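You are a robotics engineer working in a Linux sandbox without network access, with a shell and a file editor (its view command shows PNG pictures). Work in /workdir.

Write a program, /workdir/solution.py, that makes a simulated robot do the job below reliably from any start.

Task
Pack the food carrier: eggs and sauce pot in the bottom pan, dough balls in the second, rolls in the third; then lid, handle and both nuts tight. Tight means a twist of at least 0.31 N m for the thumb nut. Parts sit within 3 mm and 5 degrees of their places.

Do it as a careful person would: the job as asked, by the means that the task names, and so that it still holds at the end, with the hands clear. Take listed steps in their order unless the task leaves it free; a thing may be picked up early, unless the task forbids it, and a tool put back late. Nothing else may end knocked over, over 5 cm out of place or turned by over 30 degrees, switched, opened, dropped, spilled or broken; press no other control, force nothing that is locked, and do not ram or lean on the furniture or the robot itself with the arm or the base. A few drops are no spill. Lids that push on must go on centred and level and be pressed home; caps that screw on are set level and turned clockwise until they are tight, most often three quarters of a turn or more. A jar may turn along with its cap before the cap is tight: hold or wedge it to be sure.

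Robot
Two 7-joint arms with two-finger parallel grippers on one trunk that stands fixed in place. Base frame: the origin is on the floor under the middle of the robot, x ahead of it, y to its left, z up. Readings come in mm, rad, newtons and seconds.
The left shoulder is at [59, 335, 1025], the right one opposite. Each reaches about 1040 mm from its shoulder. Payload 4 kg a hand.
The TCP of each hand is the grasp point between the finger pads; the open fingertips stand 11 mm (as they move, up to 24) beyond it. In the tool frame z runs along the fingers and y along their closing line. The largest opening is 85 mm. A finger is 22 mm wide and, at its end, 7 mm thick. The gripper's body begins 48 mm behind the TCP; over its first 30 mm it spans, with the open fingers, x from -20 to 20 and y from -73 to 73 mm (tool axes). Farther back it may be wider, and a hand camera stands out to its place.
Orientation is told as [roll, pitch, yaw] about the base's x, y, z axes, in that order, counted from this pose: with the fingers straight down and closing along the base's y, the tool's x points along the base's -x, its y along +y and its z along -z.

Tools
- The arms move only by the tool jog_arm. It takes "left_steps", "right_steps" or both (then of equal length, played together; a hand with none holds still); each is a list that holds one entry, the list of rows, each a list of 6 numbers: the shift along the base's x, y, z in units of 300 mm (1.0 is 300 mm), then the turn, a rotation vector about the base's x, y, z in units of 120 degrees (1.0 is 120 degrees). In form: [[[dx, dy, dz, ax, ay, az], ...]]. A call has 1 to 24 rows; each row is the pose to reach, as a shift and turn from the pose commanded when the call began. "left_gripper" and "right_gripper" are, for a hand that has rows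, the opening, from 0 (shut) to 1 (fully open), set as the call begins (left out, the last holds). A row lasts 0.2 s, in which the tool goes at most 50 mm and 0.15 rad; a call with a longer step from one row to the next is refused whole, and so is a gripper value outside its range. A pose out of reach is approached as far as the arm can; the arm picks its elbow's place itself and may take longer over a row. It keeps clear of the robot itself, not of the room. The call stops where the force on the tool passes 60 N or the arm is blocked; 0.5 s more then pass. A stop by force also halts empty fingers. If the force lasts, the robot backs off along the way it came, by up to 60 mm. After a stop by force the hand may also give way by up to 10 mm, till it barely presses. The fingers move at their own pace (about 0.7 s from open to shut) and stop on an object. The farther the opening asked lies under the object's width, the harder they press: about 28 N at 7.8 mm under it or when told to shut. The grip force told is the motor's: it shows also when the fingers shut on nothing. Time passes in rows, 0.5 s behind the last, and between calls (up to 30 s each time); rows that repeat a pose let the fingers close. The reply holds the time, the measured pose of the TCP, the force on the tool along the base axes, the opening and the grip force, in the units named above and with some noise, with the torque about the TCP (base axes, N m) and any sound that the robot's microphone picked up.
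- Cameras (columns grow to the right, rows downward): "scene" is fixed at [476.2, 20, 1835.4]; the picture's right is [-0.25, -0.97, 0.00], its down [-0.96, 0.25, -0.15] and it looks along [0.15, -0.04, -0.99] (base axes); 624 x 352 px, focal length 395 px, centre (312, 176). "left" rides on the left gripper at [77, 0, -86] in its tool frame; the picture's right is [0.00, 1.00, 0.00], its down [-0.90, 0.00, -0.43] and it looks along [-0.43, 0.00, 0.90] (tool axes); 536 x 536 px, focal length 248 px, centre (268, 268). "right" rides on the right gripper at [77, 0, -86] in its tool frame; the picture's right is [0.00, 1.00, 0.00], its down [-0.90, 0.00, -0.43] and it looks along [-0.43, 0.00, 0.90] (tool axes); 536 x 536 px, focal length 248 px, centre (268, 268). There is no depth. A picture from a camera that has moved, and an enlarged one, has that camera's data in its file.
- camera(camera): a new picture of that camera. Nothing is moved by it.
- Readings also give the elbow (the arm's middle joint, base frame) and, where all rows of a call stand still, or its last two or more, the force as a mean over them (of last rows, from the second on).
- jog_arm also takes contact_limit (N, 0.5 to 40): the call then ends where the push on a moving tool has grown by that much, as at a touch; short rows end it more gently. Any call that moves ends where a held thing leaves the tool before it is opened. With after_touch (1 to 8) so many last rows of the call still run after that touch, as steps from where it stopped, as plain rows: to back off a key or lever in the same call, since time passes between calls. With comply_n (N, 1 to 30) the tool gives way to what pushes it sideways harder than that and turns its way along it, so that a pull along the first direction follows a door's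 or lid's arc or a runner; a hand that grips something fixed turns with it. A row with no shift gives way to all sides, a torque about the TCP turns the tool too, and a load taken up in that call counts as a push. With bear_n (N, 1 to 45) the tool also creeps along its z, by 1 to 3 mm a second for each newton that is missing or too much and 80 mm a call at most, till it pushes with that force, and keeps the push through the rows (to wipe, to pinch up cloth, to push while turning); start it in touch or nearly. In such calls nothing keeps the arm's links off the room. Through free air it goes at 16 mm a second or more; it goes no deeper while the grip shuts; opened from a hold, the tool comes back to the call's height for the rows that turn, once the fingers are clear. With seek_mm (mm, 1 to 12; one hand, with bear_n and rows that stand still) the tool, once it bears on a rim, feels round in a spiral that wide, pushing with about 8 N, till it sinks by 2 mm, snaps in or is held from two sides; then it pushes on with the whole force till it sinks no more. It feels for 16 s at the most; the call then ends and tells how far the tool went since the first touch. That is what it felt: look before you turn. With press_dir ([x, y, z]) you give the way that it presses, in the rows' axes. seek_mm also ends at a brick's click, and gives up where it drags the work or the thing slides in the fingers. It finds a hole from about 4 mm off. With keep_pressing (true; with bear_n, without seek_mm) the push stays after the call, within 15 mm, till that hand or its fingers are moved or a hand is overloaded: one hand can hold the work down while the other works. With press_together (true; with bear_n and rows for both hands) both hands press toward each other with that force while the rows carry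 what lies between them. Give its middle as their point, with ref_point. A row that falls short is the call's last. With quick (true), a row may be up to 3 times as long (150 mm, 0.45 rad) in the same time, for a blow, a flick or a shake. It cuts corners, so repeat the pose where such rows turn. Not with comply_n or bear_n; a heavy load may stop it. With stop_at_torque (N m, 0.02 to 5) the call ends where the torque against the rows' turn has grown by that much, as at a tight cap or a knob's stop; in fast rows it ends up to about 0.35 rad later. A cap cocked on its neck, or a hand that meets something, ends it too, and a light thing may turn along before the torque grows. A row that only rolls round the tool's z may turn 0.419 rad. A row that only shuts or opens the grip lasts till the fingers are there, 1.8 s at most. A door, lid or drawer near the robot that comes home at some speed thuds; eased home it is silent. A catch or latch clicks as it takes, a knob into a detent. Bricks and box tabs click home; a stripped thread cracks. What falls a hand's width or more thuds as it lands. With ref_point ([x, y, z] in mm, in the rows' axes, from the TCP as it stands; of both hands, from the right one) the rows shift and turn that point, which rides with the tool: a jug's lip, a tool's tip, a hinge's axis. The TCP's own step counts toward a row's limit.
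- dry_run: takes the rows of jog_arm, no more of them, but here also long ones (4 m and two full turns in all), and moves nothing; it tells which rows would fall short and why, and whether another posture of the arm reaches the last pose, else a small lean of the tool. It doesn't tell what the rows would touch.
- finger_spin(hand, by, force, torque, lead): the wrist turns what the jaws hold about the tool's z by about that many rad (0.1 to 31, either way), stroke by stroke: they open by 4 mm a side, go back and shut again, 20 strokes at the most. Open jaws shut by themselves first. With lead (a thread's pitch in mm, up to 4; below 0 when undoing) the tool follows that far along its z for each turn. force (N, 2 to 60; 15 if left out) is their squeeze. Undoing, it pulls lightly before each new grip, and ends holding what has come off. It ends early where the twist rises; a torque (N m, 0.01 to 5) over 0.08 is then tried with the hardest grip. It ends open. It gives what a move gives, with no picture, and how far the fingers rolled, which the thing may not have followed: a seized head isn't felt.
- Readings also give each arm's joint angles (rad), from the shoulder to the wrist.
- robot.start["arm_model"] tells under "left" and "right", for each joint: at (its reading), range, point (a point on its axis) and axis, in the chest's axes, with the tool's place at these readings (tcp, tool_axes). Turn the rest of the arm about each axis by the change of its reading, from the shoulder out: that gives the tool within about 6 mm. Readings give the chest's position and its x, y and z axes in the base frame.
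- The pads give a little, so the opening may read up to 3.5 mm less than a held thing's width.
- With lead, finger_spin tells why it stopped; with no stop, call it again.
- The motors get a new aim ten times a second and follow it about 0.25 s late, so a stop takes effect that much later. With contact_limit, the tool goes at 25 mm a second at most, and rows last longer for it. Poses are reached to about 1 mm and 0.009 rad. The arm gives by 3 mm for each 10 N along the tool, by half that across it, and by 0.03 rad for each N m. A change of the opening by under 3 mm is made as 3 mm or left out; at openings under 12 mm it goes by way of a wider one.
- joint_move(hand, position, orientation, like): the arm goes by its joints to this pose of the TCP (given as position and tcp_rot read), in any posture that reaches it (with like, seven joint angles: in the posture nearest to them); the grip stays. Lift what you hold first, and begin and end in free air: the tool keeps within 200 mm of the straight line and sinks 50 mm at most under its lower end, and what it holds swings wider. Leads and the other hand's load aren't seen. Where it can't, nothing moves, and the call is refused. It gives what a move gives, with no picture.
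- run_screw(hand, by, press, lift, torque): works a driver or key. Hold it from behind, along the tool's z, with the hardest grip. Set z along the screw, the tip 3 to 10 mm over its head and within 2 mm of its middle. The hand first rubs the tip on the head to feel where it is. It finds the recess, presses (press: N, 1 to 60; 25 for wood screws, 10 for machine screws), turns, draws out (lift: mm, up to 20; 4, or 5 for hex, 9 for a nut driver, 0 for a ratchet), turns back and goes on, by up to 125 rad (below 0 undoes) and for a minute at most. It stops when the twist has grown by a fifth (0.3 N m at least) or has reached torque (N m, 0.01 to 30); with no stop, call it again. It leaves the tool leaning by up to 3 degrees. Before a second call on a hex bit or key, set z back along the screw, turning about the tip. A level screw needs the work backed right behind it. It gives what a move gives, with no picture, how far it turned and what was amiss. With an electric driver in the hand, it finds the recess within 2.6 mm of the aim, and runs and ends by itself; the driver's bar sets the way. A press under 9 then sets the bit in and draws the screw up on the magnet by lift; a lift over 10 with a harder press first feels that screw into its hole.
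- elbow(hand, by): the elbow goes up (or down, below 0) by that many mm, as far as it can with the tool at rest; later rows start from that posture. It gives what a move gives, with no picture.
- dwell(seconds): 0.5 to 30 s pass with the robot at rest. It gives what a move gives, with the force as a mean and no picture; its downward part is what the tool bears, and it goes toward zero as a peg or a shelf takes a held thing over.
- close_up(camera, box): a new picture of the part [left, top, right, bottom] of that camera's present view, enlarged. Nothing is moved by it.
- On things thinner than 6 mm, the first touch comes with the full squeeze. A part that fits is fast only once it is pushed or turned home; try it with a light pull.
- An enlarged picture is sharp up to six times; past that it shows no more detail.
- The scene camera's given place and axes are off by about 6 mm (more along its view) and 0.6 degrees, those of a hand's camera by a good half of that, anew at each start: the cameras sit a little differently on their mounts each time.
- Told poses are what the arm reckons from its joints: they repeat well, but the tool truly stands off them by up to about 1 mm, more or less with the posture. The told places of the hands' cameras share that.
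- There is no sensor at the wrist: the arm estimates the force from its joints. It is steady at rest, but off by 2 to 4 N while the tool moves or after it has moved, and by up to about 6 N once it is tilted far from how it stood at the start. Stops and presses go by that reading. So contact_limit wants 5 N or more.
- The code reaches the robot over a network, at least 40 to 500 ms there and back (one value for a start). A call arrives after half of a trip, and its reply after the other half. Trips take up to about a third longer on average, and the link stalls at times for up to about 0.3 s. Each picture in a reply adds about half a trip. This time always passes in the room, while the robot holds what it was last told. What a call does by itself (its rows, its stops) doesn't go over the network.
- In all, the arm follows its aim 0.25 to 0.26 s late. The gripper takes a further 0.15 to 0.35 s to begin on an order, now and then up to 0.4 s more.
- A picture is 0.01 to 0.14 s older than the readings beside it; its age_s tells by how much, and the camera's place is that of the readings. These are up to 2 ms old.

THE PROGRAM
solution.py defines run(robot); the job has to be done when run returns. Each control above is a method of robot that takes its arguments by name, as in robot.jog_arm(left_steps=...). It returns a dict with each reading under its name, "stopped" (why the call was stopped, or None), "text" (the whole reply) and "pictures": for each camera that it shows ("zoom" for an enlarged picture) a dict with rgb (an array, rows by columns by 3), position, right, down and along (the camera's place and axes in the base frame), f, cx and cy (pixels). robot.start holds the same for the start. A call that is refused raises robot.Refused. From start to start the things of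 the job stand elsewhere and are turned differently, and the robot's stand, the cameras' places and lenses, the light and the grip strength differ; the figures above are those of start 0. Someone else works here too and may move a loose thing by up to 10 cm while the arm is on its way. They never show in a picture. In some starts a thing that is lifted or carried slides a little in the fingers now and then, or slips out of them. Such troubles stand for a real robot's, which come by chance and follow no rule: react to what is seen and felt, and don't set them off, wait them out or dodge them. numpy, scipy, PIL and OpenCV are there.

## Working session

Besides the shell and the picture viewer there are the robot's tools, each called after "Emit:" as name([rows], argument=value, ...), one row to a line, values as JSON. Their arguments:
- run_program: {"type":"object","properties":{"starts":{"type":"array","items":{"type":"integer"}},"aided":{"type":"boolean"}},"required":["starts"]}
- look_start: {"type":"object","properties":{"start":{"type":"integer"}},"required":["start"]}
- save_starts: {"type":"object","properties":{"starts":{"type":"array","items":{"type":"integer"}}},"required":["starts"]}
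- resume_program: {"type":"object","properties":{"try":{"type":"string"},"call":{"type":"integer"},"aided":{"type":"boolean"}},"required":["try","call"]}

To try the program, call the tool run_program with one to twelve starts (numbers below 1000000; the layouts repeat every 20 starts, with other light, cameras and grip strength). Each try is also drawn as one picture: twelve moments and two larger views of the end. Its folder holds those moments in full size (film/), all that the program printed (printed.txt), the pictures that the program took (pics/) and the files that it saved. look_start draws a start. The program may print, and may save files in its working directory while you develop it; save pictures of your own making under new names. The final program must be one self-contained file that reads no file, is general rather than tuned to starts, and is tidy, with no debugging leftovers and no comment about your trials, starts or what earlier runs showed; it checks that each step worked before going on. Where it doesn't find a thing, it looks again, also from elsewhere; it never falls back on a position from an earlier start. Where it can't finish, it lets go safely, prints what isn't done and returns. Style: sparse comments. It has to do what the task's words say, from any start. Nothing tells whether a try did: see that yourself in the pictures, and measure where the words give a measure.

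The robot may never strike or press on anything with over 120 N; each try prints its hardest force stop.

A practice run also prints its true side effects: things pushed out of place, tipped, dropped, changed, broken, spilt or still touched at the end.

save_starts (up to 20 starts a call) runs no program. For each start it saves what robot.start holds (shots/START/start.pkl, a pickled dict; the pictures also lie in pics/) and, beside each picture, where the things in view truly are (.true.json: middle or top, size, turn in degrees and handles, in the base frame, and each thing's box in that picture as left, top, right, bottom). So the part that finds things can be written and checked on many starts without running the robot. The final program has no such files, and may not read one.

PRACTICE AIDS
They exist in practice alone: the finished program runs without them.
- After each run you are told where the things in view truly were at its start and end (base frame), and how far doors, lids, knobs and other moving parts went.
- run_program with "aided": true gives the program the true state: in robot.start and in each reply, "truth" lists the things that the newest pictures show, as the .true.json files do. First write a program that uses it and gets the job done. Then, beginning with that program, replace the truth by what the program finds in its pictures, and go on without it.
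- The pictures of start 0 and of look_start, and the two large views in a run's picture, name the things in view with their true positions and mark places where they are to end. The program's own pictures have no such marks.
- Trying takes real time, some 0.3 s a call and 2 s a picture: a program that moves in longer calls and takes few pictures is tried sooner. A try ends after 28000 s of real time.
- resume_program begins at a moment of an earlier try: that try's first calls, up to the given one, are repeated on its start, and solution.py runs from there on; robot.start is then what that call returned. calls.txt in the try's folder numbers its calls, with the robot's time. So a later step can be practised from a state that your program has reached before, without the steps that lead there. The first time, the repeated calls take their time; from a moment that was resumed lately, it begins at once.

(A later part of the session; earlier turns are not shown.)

```bash
cd /workdir; d=$(ls -d runs/* | tail -1); cut -c1-260 $d/printed.txt
```

```text
home 8.8 p [ 560.   300.3 1000.3] a [ -0.11   4.93 179.91] F [ 1.6  0.6 -1.4] M [-0.36, 0.19, 0.34] gap 85.2 gf 0.0 q [-0.372, 0.527, -0.705, 1.44, 0.379, 1.22, -0.367] []
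home 17.9 p [ 560.3 -300.6 1000.1] a [ -0.11   4.98 180.09] F [-0.5 -0.6 -0.9] M [0.03, 0.05, -0.1] gap 85.2 gf 0.1 q [-0.382, 0.531, -0.719, 1.442, 0.386, 1.22, -0.372] []
at pan 35.0 p [565.2 279.4 789.6] a [  0.29  25.9  115.11] F [-0.9  1.5 -0.3] M [-0.18, -0.02, 0.17] gap 23.5 gf 0.1 q [-0.742, 1.03, -0.984, 1.803, 0.733, 0.559, 0.653] []
pinched 36.9 p [565.1 279.4 789.5] a [  0.52  25.78 115.28] F [-0.7  1.6  0. ] M [-0.15, 0.21, 0.32] gap 4.1 gf 24.3 q [-0.742, 1.031, -0.984, 1.801, 0.73, 0.564, 0.654] []
lifted 38.5 p [565.1 279.  809.2] a [  0.    25.73 115.11] F [ 1.1 -0.1 -3.2] M [-0.15, 0.46, 0.28] gap 4.1 gf 25.2 q [-0.754, 0.998, -1.016, 1.799, 0.705, 0.593, 0.658] []
[([628.0, 303.0, 990.0], -91.0, 1, [960.0, 1020.0]), ([799.0, 305.0, 757.0], -90.0, 0, [728.0, 786.0])]
hover 47.2 p [725.2  15.  982.3] a [  0.    25.67 114.99] F [-0.7  0.4 -3.2] M [-0.12, 0.12, 0.34] gap 4.1 gf 25.3 q [0.023, 1.044, -1.014, 0.761, 0.609, 1.223, 0.518] []
[([788.0, 38.0, 950.0], -91.0, 1, [920.0, 980.0]), ([799.0, 305.0, 757.0], -90.0, 0, [728.0, 786.0])]
[([789.0, 40.0, 950.0], -90.0, 1, [920.0, 981.0]), ([799.0, 305.0, 757.0], -90.0, 0, [728.0, 786.0])]
in 54.6 p [727.1  16.5 966. ] a [  0.    25.61 116.02] F [-0.3 -0.1 -1.9] M [-0.31, 0.1, 0.36] gap 4.1 gf 24.5 q [0.014, 1.052, -1.0, 0.799, 0.613, 1.18, 0.497] []
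[([789.0, 41.0, 934.0], -90.0, 1, [904.0, 964.0]), ([799.0, 305.0, 757.0], -90.0, 0, [728.0, 786.0])]
   STOP stopped in row 16 (left hand): the force on the tool changed by as much as was asked; the commanded pose now lies on the row's line, as far along as the tool got
seat 61.4 p [727.1  15.9 850.8] a [  0.    25.73 116.02] F [-0.9  2.5 -0.5] M [-0.45, 0.12, 0.11] gap 4.1 gf 24.8 q [-0.03, 1.176, -0.977, 0.979, 0.709, 0.942, 0.447] []
[([789.0, 40.0, 819.0], -90.0, 1, [789.0, 849.0]), ([799.0, 305.0, 757.0], -90.0, 0, [728.0, 786.0])]
open 63.7 p [727.1  15.9 850.8] a [ -0.11  25.73 116.02] F [-0.3  2.1 -0.9] M [-0.39, -0.04, 0.19] gap 24.0 gf 0.1 q [-0.03, 1.175, -0.977, 0.979, 0.709, 0.942, 0.447] []
[([789.0, 40.0, 818.0], -90.0, 0, [789.0, 847.0]), ([799.0, 305.0, 757.0], -90.0, 0, [728.0, 786.0])]
at pan 76.3 p [734.4 279.3 789.1] a [ -0.23  26.01 115.28] F [-0.8  0.9 -1. ] M [-0.11, -0.01, 0.31] gap 24.0 gf 0.1 q [-0.508, 1.258, -1.026, 1.119, 0.672, 0.927, 0.862] []
pinched 77.9 p [733.8 279.1 789.9] a [  0.11  26.01 115.51] F [-1.6  0.8 -1. ] M [-0.25, 0.12, 0.44] gap 4.1 gf 24.8 q [-0.508, 1.258, -1.026, 1.115, 0.668, 0.934, 0.862] []
lifted 79.3 p [734.2 279.7 810.1] a [  0.    25.9  115.51] F [ 0.4  0.4 -3.6] M [-0.33, 0.2, 0.17] gap 4.1 gf 24.2 q [-0.513, 1.243, -1.066, 1.105, 0.688, 0.976, 0.843] []
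[([789.0, 40.0, 818.0], -90.0, 0, [789.0, 847.0]), ([798.0, 302.0, 990.0], -91.0, 1, [960.0, 1020.0])]
hover 87.9 p [724.1  14.5 982.3] a [  0.11  25.67 114.94] F [ 0.1  0.9 -2.8] M [-0.17, 0.17, 0.36] gap 4.1 gf 24.2 q [0.023, 1.044, -1.012, 0.763, 0.606, 1.223, 0.52] []
[([789.0, 40.0, 818.0], -90.0, 0, [789.0, 847.0]), ([787.0, 38.0, 950.0], -91.0, 1, [920.0, 980.0])]
[([789.0, 40.0, 818.0], -90.0, 0, [789.0, 847.0]), ([789.0, 39.0, 949.0], -90.0, 0, [919.0, 979.0])]
in 95.5 p [726.5  15.1 965.3] a [  0.4   25.61 116.14] F [ 0.9  0.1 -3. ] M [-0.14, 0.36, 0.21] gap 4.1 gf 24.7 q [0.014, 1.061, -1.018, 0.791, 0.627, 1.19, 0.492] []
[([789.0, 40.0, 818.0], -90.0, 0, [789.0, 847.0]), ([789.0, 39.0, 933.0], -90.0, 0, [904.0, 963.0])]
   STOP stopped in row 9 (left hand): the force on the tool changed by as much as was asked; the commanded pose now lies on the row's line, as far along as the tool got
seat 100.2 p [726.7  15.  905.9] a [  0.29  25.73 116.14] F [-0.4 -0.5  0.5] M [0.0, 0.12, 0.39] gap 4.1 gf 25.0 q [-0.017, 1.121, -1.014, 0.904, 0.677, 1.059, 0.461] []
[([789.0, 40.0, 818.0], -90.0, 0, [789.0, 847.0]), ([789.0, 39.0, 873.0], -90.0, 0, [844.0, 903.0])]
open 102.5 p [726.6  15.  905.9] a [  0.29  25.73 116.14] F [-0.8 -1.1  0.3] M [0.02, 0.09, 0.38] gap 24.0 gf 0.2 q [-0.019, 1.121, -1.014, 0.904, 0.677, 1.059, 0.461] []
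[([789.0, 40.0, 818.0], -90.0, 0, [789.0, 847.0]), ([789.0, 39.0, 872.0], -90.0, 1, [841.0, 903.0])]
at lid 116.8 p [ 798.2 -178.   763.2] a [  0.    28.3  207.02] F [ 0.1 -0.2  0. ] M [0.06, -0.02, -0.02] gap 45.1 gf 0.1 q [-0.136, 1.155, -0.618, 1.164, 0.74, 0.525, -0.119] []
lid gripped 118.9 p [ 798.1 -178.3  763.7] a [  0.    28.3  207.02] F [-0.4  0.1  0.3] M [0.07, -0.07, -0.01] gap 23.5 gf 27.5 q [-0.136, 1.155, -0.618, 1.164, 0.74, 0.525, -0.119] []
[([789.0, 39.0, 931.0], -90.0, 0, [916.0, 946.0])]
   STOP stopped in row 8 (right hand): the force on the tool changed by as much as was asked; the commanded pose now lies on the row's line, as far along as the tool got
lid seat 132.3 p [783.4  36.8 931. ] a [  0.4   28.3  207.08] F [-0.6 -1.4  0.2] M [0.3, -0.13, -0.03] gap 23.5 gf 27.4 q [0.284, 1.072, -0.651, 0.71, 0.695, 0.998, -0.267] []
[([789.0, 39.0, 909.0], -90.0, 1, [894.0, 924.0])]
[([789.0, 39.0, 909.0], -90.0, 1, [894.0, 924.0])]
lean [-0.13  0.42  0.9 ]
at handle 148.3 p [742.7 445.4 801.5] a [-24.98   8.08 179.62] F [ 1.   0.6 -1.5] M [-0.28, 0.02, 0.36] gap 30.0 gf 0.1 q [-0.143, 1.101, -0.412, 1.002, 0.916, 1.134, -0.492] []
handle gripped 149.9 p [742.9 445.7 801.8] a [-24.92   8.14 179.62] F [ 1.4  0.9 -1.8] M [-0.28, 0.11, 0.36] gap 13.9 gf 28.2 q [-0.143, 1.101, -0.414, 1.0, 0.916, 1.136, -0.489] []
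[([701.0, 407.0, 991.0], 4.0, 1, [956.0, 1026.0])]
hover 161.3 p [ 783.7   40.7 1006.1] a [-25.1    7.62  89.78] F [ 0.1 -0.2 -2.2] M [-0.05, -0.05, 0.31] gap 13.7 gf 27.8 q [0.171, 1.016, -0.897, 0.66, 0.909, 1.241, 0.85] []
[([790.0, 39.0, 967.0], -86.0, 2, [931.0, 1003.0])]
   STOP stopped in row 4 (left hand): the force on the tool changed by as much as was asked; the commanded pose now lies on the row's line, as far along as the tool got
handle seat 164.6 p [ 784.    40.3 1002. ] a [-25.61   7.79  89.67] F [0.4 0.  0.3] M [-0.05, 0.22, 0.28] gap 13.7 gf 27.7 q [0.164, 1.012, -0.892, 0.688, 0.909, 1.215, 0.836] []
[([791.0, 38.0, 963.0], -87.0, 1, [928.0, 998.0])]
[([791.0, 38.0, 963.0], -87.0, 0, [928.0, 998.0])]
```

```bash
cd /workdir; ls; ls dev runs runs/010_start0 runs/010_start0/pics | head -150; cat dev/base2.py
```

```text
dev
pics
runs
shots
solution.py
start0
tmp
dev:
ba.py
base.py
base2.py
gripmodel.py
kin.py
mont.py
off.py

runs:
002_start12
003_start0
004_start0
005_start0
006_start0
006_start5
010_start0

runs/010_start0:
calls.txt
film
film.png
log.pkl
pics
printed.txt
solution.py

runs/010_start0/pics:
000_left.json
000_left.png
000_right.json
000_right.png
000_scene.json
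000_scene.png
006_left.json
006_left.png
008_left.json
008_left.png
010_zoom.json
010_zoom.png
011_zoom.json
011_zoom.png
015_left.json
015_left.png
025_left.json
025_left.png
031_left.json
031_left.png
032_zoom.json
032_zoom.png
037_zoom.json
037_zoom.png
039_left.json
039_left.png
042_left.json
042_left.png
045_left.json
045_left.png
049_left.json
049_left.png
059_left.json
059_left.png
065_left.json
065_left.png
066_zoom.json
066_zoom.png
071_zoom.json
071_zoom.png
073_left.json
073_left.png
076_left.json
076_left.png
079_left.json
079_left.png
083_right.json
083_right.png
093_right.json
093_right.png
099_right.json
099_right.png
101_right.json
101_right.png
105_right.json
105_right.png
109_left.json
109_left.png
118_left.json
118_left.png
124_left.json
124_left.png
125_zoom.json
125_zoom.png
127_left.json
127_left.png
131_left.json
131_left.png
import numpy as np, cv2, pickle
from scipy.spatial.transform import Rotation as Rot
np.set_printoptions(suppress=True, linewidth=200, precision=2)
DOWN = np.diag([-1.0, 1.0, -1.0])
UP = np.array([0, 0, 1.0])
def frame(a):
    return Rot.from_euler('xyz', a, degrees=True).as_matrix() @ DOWN
def way(deg):
    return np.array([np.cos(np.radians(deg)), np.sin(np.radians(deg)), 0])
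def tip(gap):
    return np.sqrt(57.5**2 - (gap / 2 - 5.7)**2) - 32.8

class Hand:
    def __init__(self, robot, side):
        self.robot, self.side = robot, side
        self.take(robot.start)
    def take(self, r):
        s = self.side; self.r = r
        self.pos = np.array(r[s + '_position'], float)
        self.ang = np.degrees(r[s + '_tcp_rot']); self.ang[2] %= 360
        self.rot = frame(self.ang)
        self.force = np.array(r[s + '_ft_force'], float)
        self.gap = r[s + '_finger_gap']; self.gf = r[s + '_grip_force']
        if 'out of reach' in r['text']: print([l for l in r['text'].split('\n') if 'reach' in l])
        if r['stopped']: print('   STOP', r['stopped'])
        return r
    def jog(self, rows, gap=None, **kw):
        a = {self.side + '_steps': [[[float(x) for x in np.r_[np.array(r[:3]) / 300, np.array(r[3:]) / np.radians(120)]] for r in rows]]}
        if gap is not None: a[self.side + '_gripper'] = float(np.clip(gap / 85, 0, 1))
        return self.take(self.robot.jog_arm(**a, **kw))
    def go(self, p=None, a=None, gap=None, step=45.0, **kw):
        p = self.pos if p is None else np.array(p, float); a = self.ang if a is None else np.array(a, float)
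        while True:
            n = int(max(1, np.ceil(np.linalg.norm(p - self.pos) / step), np.ceil(np.linalg.norm(a - self.ang) / 7.5)))
            rows = [np.r_[(p - self.pos) * t, Rot.from_matrix(frame(self.ang + (a - self.ang) * t) @ self.rot.T).as_rotvec()] for t in np.arange(1, min(n, 24) + 1) / n]
            r = self.jog(rows, gap, **kw)
            if r['stopped'] or n <= 24: return r
    def fine(self, p, a):
        for _ in range(3):
            self.go(p, a)
            if np.linalg.norm(self.pos - p) < .25 and np.abs(self.ang - a).max() < .15: break
    def shift(self, d, step=45, **kw):
        n = int(max(1, np.ceil(np.linalg.norm(d) / step)))
        return self.jog([np.r_[np.array(d) * (i + 1) / n, 0, 0, 0] for i in range(n)], **kw)
    def grip(self, gap, n=1):
        return self.jog([np.zeros(6)] * n, gap)
    def st(self, tag=''):
        r = self.r; s = self.side
        print(tag, r['time_s'], 'p', self.pos, 'a', self.ang, 'F', self.force, 'M', r[s+'_moment'], 'gap', self.gap, 'gf', self.gf, 'q', r[s+'_joint angles'], [l for l in r['text'].split('\n') if 'sound' in l or 'heard' in l], flush=True)
    def shot(self, tag, X=None, k=1):
        if X is None:
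            r = self.robot.camera(camera=self.side); pic = r['pictures'][self.side]
        else:
            v = self.rot.T @ (np.array(X, float) - self.pos) - [77, 0, -86]
            z = v @ [-0.4305, 0, 0.9026]; h = 268 / k
            u, w = np.clip([268 + 248.2 * v[1] / z, 268 + 248.2 * (v @ [-0.9026, 0, -0.4305]) / z], h, 536 - h)
            r = self.robot.close_up(camera=self.side, box=[float(u - h), float(w - h), float(u + h), float(w + h)]); pic = r['pictures']['zoom']
        LOG.append(dict(tag=tag, side=self.side, pic=pic, pos=self.pos, ang=self.ang, gap=self.gap, truth=r.get('truth')))
        pickle.dump(LOG, open('log.pkl', 'wb'))
        return r
LOG = []
def truth(r, name):
    T = r['truth'] if isinstance(r['truth'], list) else r['truth']['things']
    return [(t['centre'], t['yaw'], t['tilt'], t['foot_top_z']) for t in T if name in t['name']]
def home(robot):
    L, R = Hand(robot, 'left'), Hand(robot, 'right')
    for h, y in ((L, 1), (R, -1)):
        h.take(robot.joint_move(hand=h.side, position=[560, 300 * y, 1000], orientation=[0, float(np.radians(5)), float(np.pi)], like=[-0.2, 0.8, -0.6, 1.3, 0.5, 1.2, -0.4])); h.st('home')
    return L, R
```

```bash
cd /workdir; cat dev/gripmodel.py; cat dev/off.py; cat dev/kin.py; cat dev/mont.py; diff solution.py dev/base2.py
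```

```text
import pickle, cv2, numpy as np, glob
from scipy.spatial.transform import Rotation as Rot
from scipy.optimize import least_squares
from scipy.sparse import lil_matrix
np.set_printoptions(suppress=True,linewidth=200,precision=2)
s,c=np.sin(np.radians(25.5)),np.cos(np.radians(25.5))
CAMR=np.array([[0,1,0],[-c,0,-s],[-s,0,c]]).T; CAMP=np.array([77.,0,-86]); F=248.2
def proj(X,m):
    v=(X-CAMP-m[:3])@(CAMR@Rot.from_rotvec(m[3:6]).as_matrix())
    return 268+F*v[...,:2]/v[...,2:]
def back(uv,x,m):
    d=CAMR@np.r_[(np.array(uv)-268)/F,1]; p=CAMP+m[:3]
    return p+d*(x-p[0])/d[0]
m0=np.array([.2,-.2,.7,0,0,0])
# dark side lies to the right when walking from a to b in the picture
seg=[((161,310),(175,310),11,11),((177.3,313),(181.5,333),9,-7),((180,347),(153.5,410),-11,-11),((141.3,420),(164,476),17.7,17.7),
     ((209,442.5),(236,442.5),11,11),((243,444),(262,450.5),11,11),
     ((108.5,369),(127,345),8,8),((56,396.8),(77,391),8,8)]
S=np.array([[back(a,xa,m0),back(b,xb,m0)] for a,b,xa,xb in seg])
T=np.linspace(0,1,6)
def pts(S):
    P=(S[:,None,0]*(1-T)[:,None]+S[:,None,1]*T[:,None]).reshape(-1,3); D=np.repeat(S[:,1]-S[:,0],len(T),0)
    D=D/np.linalg.norm(D,axis=1)[:,None]
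    return np.vstack([P,P*[1,-1,1]]),np.vstack([D,-D*[1,-1,1]])
def normals(P,D,m):
    uv=proj(P,m); t=proj(P+.1*D,m)-uv; t/=np.linalg.norm(t,axis=1)[:,None]
    return uv,np.c_[t[:,1],-t[:,0]]
def samp(g,uv): 
    uv=(uv-.5).astype(np.float32); return cv2.remap(g,uv[...,0],uv[...,1],cv2.INTER_CUBIC,borderMode=cv2.BORDER_REPLICATE)
def coarse(g,P,D):
    b=cv2.GaussianBlur(np.log(g+20),(0,0),1.5); uv,n=normals(P,D,np.zeros(6))
    G=np.stack(np.meshgrid(*[np.arange(-12,12.1,.8)]*3),-1).reshape(-1,3)
    v=(P[None]-CAMP-G[:,None])@CAMR; uv=268+F*v[...,:2]/v[...,2:]
    sc=np.clip(samp(b,uv+2.5*n)-samp(b,uv-2.5*n),-.5,.8).mean(1)
    return np.r_[G[sc.argmax()],0,0,0]
def measure(g,P,D,m,w):
    uv,n=normals(P,D,m); o=np.arange(-w-1,w+1.01,.25); t=np.c_[-n[:,1],n[:,0]]
    pr=np.mean([samp(g,uv[:,None]+n[:,None]*o[:,None]+t[:,None]*k) for k in(-1,0,1)],0)
    d=pr[:,4:]-pr[:,:-4]; o=o[2:-2]
    i=np.clip(d.argmax(1),1,len(o)-2); r=np.arange(len(i)); a,b,cc=d[r,i-1],d[r,i],d[r,i+1]
    off=o[i]+.25*np.clip(.5*(a-cc)/np.minimum(a-2*b+cc,-1e-6),-1,1)
    return uv+n*off[:,None],n,b>10
ims=[]
for d in sorted(glob.glob('shots/*')):
    st=pickle.load(open(d+'/start.pkl','rb'))
    for sd in('left','right'): ims.append((d+sd,cv2.GaussianBlur(st['pictures'][sd]['rgb'].astype(np.float32).mean(2),(0,0),.6)))
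P,D=pts(S)
M=np.array([coarse(g,P,D) for _,g in ims]); print(M.mean(0),M.std(0))
M=np.c_[M,np.zeros(len(M))]
SIG=np.array([3,3,3,.005,.005,.005,.3])
for it,w in enumerate((4,3,2,2,1.5,1.5,1.5)):
    P,D=pts(S); obs=[measure(g,P,D,m,w) for (_,g),m in zip(ims,M)]
    S0=S.copy(); ns=S.size
    E=np.array([o[0] for o in obs]); N=np.array([o[1] for o in obs]); OK=np.array([o[2] for o in obs])
    Wt=np.ones(OK.shape)
    def res(x):
        S=x[:ns].reshape(S0.shape); M=x[ns:].reshape(-1,7); P,_=pts(S)
        R=CAMR@Rot.from_rotvec(M[:,3:6]).as_matrix()
        v=np.einsum('ipk,ikl->ipl',P[None]-CAMP-M[:,None,:3],R); uv=268+F*v[...,:2]/v[...,2:]
        r=(((uv-E)*N).sum(2)+M[:,6:7])*OK/.15
        r=r*Wt*.5
        u=S0[:,1]-S0[:,0]; u/=np.linalg.norm(u,axis=1)[:,None]
        return np.r_[np.c_[r,M/SIG].ravel(),((S-S0)/10).ravel(),(np.einsum('ijk,ik->ij',S-S0,u)/.1).ravel(),(S[2,:,1].mean()+42.6)/.01]
    x0=np.r_[S.ravel(),M.ravel()]; k=len(P)+7
    J=lil_matrix((len(res(x0)),len(x0)),dtype=int); J[:,:ns]=1
    for i in range(len(ims)): J[i*k:(i+1)*k,ns+7*i:ns+7*i+7]=1
    from scipy.optimize._numdiff import approx_derivative, group_columns
    from scipy.sparse.linalg import spsolve
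    J=J.tocsr(); grp=group_columns(J); x=x0
    for _ in range(8):
        Wt=np.ones(OK.shape); r=res(x)[:len(ims)*k].reshape(len(ims),k)[:,:len(P)]*2; Wt=1/np.sqrt(1+(r/max(1.5,12/(1+it+_)))**2)
        A=approx_derivative(res,x,method='2-point',abs_step=1e-6,sparsity=(J,grp)); H=(A.T@A); import scipy.sparse as sp; x=x-spsolve((H+sp.diags(np.r_[np.full(ns,3.),np.zeros(len(x)-ns)])).tocsc(),A.T@res(x))
    S=x[:ns].reshape(S0.shape); M=x[ns:].reshape(-1,7)
    P,D=pts(S); r=np.array([(((proj(P,m)-e)*n).sum(1)+m[6]) for m,e,n in zip(M,E,N)])
    print(it,'med',np.median(np.abs(r[OK])),'per seg',np.median(np.abs(r).reshape(len(ims),2,-1,6),axis=(0,1,3)))
print(S.reshape(-1,6)); print('mean',M[:,:3].mean(0),np.degrees(M[:,3:6].mean(0)),'std',M[:,:3].std(0),np.degrees(M[:,3:6].std(0)),M[:,6].std(), 'max',np.abs(M[:,:3]).max(0))
for (n,_),m in zip(ims,M):
    if n in('shots/0left','shots/0right','shots/5left','shots/5right'): print(n,m[:3],np.degrees(m[3:6]),m[6])
pickle.dump((S,{n:m for (n,_),m in zip(ims,M)}),open('tmp/grip.pkl','wb'))
q=np.median(np.abs(r),1); print('worst',[(ims[i][0],q[i].round(2),M[i,:3]) for i in np.argsort(-q)[:5]])
print('norms',np.sort(np.linalg.norm(M[:,:3],axis=1))[::8])
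import numpy as np, cv2, json, pickle
from scipy.spatial.transform import Rotation as Rot
from scipy.optimize import least_squares
np.set_printoptions(suppress=True,linewidth=200,precision=2)
s,c=np.sin(np.radians(25.5)),np.cos(np.radians(25.5))
CAMR=np.array([[0,1,0],[-c,0,-s],[-s,0,c]]).T
MOUNT=pickle.load(open('/workdir/tmp/grip.pkl','rb'))[1]
class V:
    def __init__(s,path,side,start=0,off=(0,0,0)):
        j=json.load(open(path+'.json')); s.rgb=cv2.imread(path+'.png')[...,::-1].copy()
        m=MOUNT[f'shots/{start}{side}']; Rt=np.array([j['right'],j['down'],j['along']]).T; T=Rt@CAMR.T
        s.p=np.array(j['position'])+T@(m[:3]+[.2,0,-.15])-off; s.R=Rt@Rot.from_rotvec(m[3:6]).as_matrix(); s.f=j['f']; s.c=np.array([j['cx'],j['cy']])
    def proj(s,X):
        v=(np.array(X,float)-s.p)@s.R; return s.c+s.f*v[...,:2]/v[...,2:]
    def hit(s,uv,ax,val):
        d=s.R@np.r_[(np.array(uv)-s.c)/s.f,1]; return s.p+d*(val-s.p[ax])/d[ax]
def circ(c,r,z,n=90):
    a=np.linspace(0,2*np.pi,n); return np.c_[c[0]+r*np.cos(a),c[1]+r*np.sin(a),np.full(n,z)]
def draw(v,curves,k=1.5):
    im=cv2.resize(v.rgb,None,fx=k,fy=k,interpolation=cv2.INTER_CUBIC)
    for C in curves:
        for u in v.proj(C)*k-.5:
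            if np.abs(u).max()<5000: cv2.circle(im,tuple((u*16).astype(int)),12,(0,255,0),-1,cv2.LINE_AA,4)
    return im
import numpy as np, pickle
from scipy.spatial.transform import Rotation as Rot
s0=pickle.load(open('/workdir/shots/0/start.pkl','rb'))
class Kin:
    def __init__(s, side, start=s0):
        m=start['arm_model'][side]
        s.at=np.array(m['at']); s.lim=np.array(m['range']); s.pt=np.array(m['point'])+start['chest position']; s.ax=np.array(m['axis']); s.ax/=np.linalg.norm(s.ax,axis=1)[:,None]
        s.tcp=np.array(m['tcp'])+start['chest position']; s.R=np.array(m['tool_axes']).T
    def fk(s,q):
        R=np.eye(3); t=np.zeros(3); P=[];A=[]
        for i in range(7):
            P.append(R@s.pt[i]+t); A.append(R@s.ax[i])
            Ri=Rot.from_rotvec(s.ax[i]*(q[i]-s.at[i])).as_matrix()
            t=t+R@(s.pt[i]-Ri@s.pt[i]); R=R@Ri
        return R@s.tcp+t, R@s.R, np.array(P), np.array(A)
if __name__=='__main__':
    for side in ['left','right']:
        k=Kin(side); q=k.at.copy(); 
        for j4 in [0.035,0.2,0.4,0.6,0.8]:
            q[3]=j4; p,R,P,A=k.fk(q)
            print(side,j4,np.linalg.norm(P[5]-P[1]), np.linalg.norm(p-P[5]),P[1])
import sys
from PIL import Image, ImageDraw
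def mont(files, out, cols=3, size=None):
    ims=[Image.open(f).convert('RGB') for f in files]
    if size: ims=[im.resize((size, int(im.size[1]*size/im.size[0])), Image.LANCZOS) for im in ims]
    w=max(i.size[0] for i in ims); h=max(i.size[1] for i in ims)
    W=Image.new('RGB',(w*min(cols,len(ims)),h*((len(ims)+cols-1)//cols)))
    d=ImageDraw.Draw(W)
    for k,(im,f) in enumerate(zip(ims,files)):
        W.paste(im,((k%cols)*w,(k//cols)*h)); d.text(((k%cols)*w+3,(k//cols)*h+3),f.split('/')[-1],fill=(0,255,0))
    W.save(out)
if __name__=='__main__':
    mont(sys.argv[4:], sys.argv[1], int(sys.argv[2]), int(sys.argv[3]) or None)
70,120d69
< 
< def run(robot):
<     L, R = home(robot)
<     C = np.array([789, 40, 0.])
<     L.go([640, 300, 960], [0, 20, 180]); L.shot('survey')
<     L.go([730, 40, 990], [0, 26, 160]); L.shot('carrier')
<     L.shot('rodL', [789, 123, 949], 5); L.shot('rodR', [789, -43, 949], 5)
<     a = np.array([0, 26, 115.]); T = frame(a)
<     for k, P in enumerate(([629, 305, 0], [799, 305, 0])):
<         P = np.array(P, float)
<         g = 69 * way(205) + 4 * way(115) + 790 * UP
<         L.go(P + g + 200 * UP, a, gap=24); L.go(P + g + 60 * UP); L.shot('pan before')
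<         L.fine(P + g + 30 * UP, a); L.shift([0, 0, -30], step=10); L.st('at pan')
<         L.grip(0); L.st('pinched'); p0 = L.pos.copy()
<         L.shift([0, 0, 20], step=10); L.st('lifted')
<         L.go(P + g + 232 * UP, a); r = L.shot('pan held'); print(truth(r, 'stacking'))
<         L.go(C + g + 232 * UP, a); L.fine(C + g + 192 * UP, a); L.st('hover')
<         r = L.shot('pan hover'); print(truth(r, 'stacking'))
<         L.shot('ear', [789, -43, 955], 5)
<         T_ = [t for t in truth(r, 'stacking') if t[0][2] > 900][0]
<         a2 = L.ang + [0, 0, (-90 - T_[1] + 90) % 180 - 90]
<         L.fine(C + L.pos[2] * UP + Rot.from_euler('z', a2[2] - L.ang[2], degrees=True).apply(L.pos - T_[0]) * [1, 1, 0], a2)
<         r = L.shot('ear', [789, -43, 955], 5); print(truth(r, 'stacking'))
<         L.shift([0, 0, -16], step=4, contact_limit=6); L.st('in')
<         r = L.shot('pan in'); print(truth(r, 'stacking'))
<         L.shift([0, 0, -125 + 55 * k], step=8, contact_limit=8); L.st('seat')
<         r = L.shot('pan seat'); print(truth(r, 'stacking'))
<         L.grip(24); L.st('open'); L.go([L.pos[0], L.pos[1], 990])
<         r = L.shot('pan done'); print(truth(r, 'stacking'))
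<     L.go([600, 350, 1000], [0, 10, 180])
<     a = np.array([0, 28, 207.]); T = frame(a)
<     g = np.array([0, 0, 750.]) - 15 * T[:, 2]
<     R.go([804, -175, 0] + g + 60 * UP, a, gap=45); R.shot('lid before')
<     R.fine([804, -175, 0] + g + 25 * UP, a); R.shift([0, 0, -25], step=10); R.st('at lid'); R.grip(0); R.st('lid gripped')
<     R.shift([0, 0, 20], step=10); R.go([804, -175, 0] + g + 230 * UP, a); R.shot('lid held')
<     R.go(C + g + 230 * UP, a); R.fine(C + g + 190 * UP, a); r = R.shot('lid hover'); print(truth(r, 'lid'))
<     R.shift([0, 0, -30], step=4, contact_limit=6); R.st('lid seat'); r = R.shot('lid seat'); print(truth(r, 'lid'))
<     R.grip(45); R.shift([0, 0, 50]); r = R.shot('lid done'); print(truth(r, 'lid'))
<     R.go([600, -250, 1000], [0, 10, 180])
<     a = np.array([25, 8, 180.]); T = frame(a); print('lean', -T[:, 2])
<     if T[1, 2] < 0: a[0] = -25; T = frame(a)
<     g = np.array([0, 0, 791.]) - 12 * T[:, 2]
<     L.go([744, 450, 0] + g + 100 * UP, a, gap=30); L.shot('handle before')
<     L.fine([744, 450, 0] + g + 30 * UP, a); L.shift(np.array([0, 0, -30]) - 20 * T[:, 2] * 0, step=10); L.st('at handle'); L.grip(0); L.st('handle gripped')
<     L.shift([0, 0, 20], step=10); L.go([700, 400, 1030], a); r = L.shot('handle held'); print(truth(r, 'handle'))
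<     a[2] = 90; T = frame(a); g = np.array([0, 0, 791.]) - 12 * T[:, 2]
<     L.go(C + g + 230 * UP, a); L.fine(C + g + 205 * UP, a); L.st('hover'); r = L.shot('handle hover'); print(truth(r, 'handle'))
<     L.shot('hole', [789, -43, 955], 5)
<     L.shift([0, 0, -40], step=4, contact_limit=6); L.st('handle seat'); r = L.shot('handle seat'); print(truth(r, 'handle'))
<     L.grip(30); L.shift(-40 * T[:, 2]); r = L.shot('handle done'); print(truth(r, 'handle'))
<     L.go([600, 300, 1000], [0, 10, 180])
```

```bash
cd /workdir; ls runs/010_start0/pics | grep png | tr '\n' ' '; cat runs/010_start0/calls.txt | cut -c1-150 | tail -30; cd runs/010_start0/pics; python3 ../../../dev/mont.py /workdir/tmp/m1.png 3 0 006_left.png 008_left.png 010_zoom.png 011_zoom.png 015_left.png 025_left.png; python3 ../../../dev/mont.py /workdir/tmp/m2.png 3 0 031_left.png 032_zoom.png 037_zoom.png 039_left.png 042_left.png 079_left.png
```

```text
000_left.png 000_right.png 000_scene.png 006_left.png 008_left.png 010_zoom.png 011_zoom.png 015_left.png 025_left.png 031_left.png 032_zoom.png 037_zoom.png 039_left.png 042_left.png 045_left.png 049_left.png 059_left.png 065_left.png 066_zoom.png 071_zoom.png 073_left.png 076_left.png 079_left.png 083_right.png 093_right.png 099_right.png 101_right.png 105_right.png 109_left.png 118_left.png 124_left.png 125_zoom.png 127_left.png 131_left.png 79 128.8 s jog_arm
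80 129.3 s camera
81 132.3 s jog_arm
82 132.8 s camera
83 134.6 s jog_arm
84 135.9 s jog_arm
85 136.4 s camera
86 139.3 s jog_arm
87 142.2 s jog_arm
88 142.6 s camera
89 144.4 s jog_arm
90 145.5 s jog_arm
91 146.7 s jog_arm
92 148.3 s jog_arm
93 149.9 s jog_arm
94 151.4 s jog_arm
95 153.3 s jog_arm
96 153.9 s camera
97 157.8 s jog_arm
98 159.0 s jog_arm
99 160.2 s jog_arm
100 161.3 s jog_arm
101 161.7 s camera
102 162.5 s close_up
103 164.6 s jog_arm
104 165.1 s camera
105 166.8 s jog_arm
106 168.0 s jog_arm
107 168.5 s camera
108 172.6 s jog_arm
```

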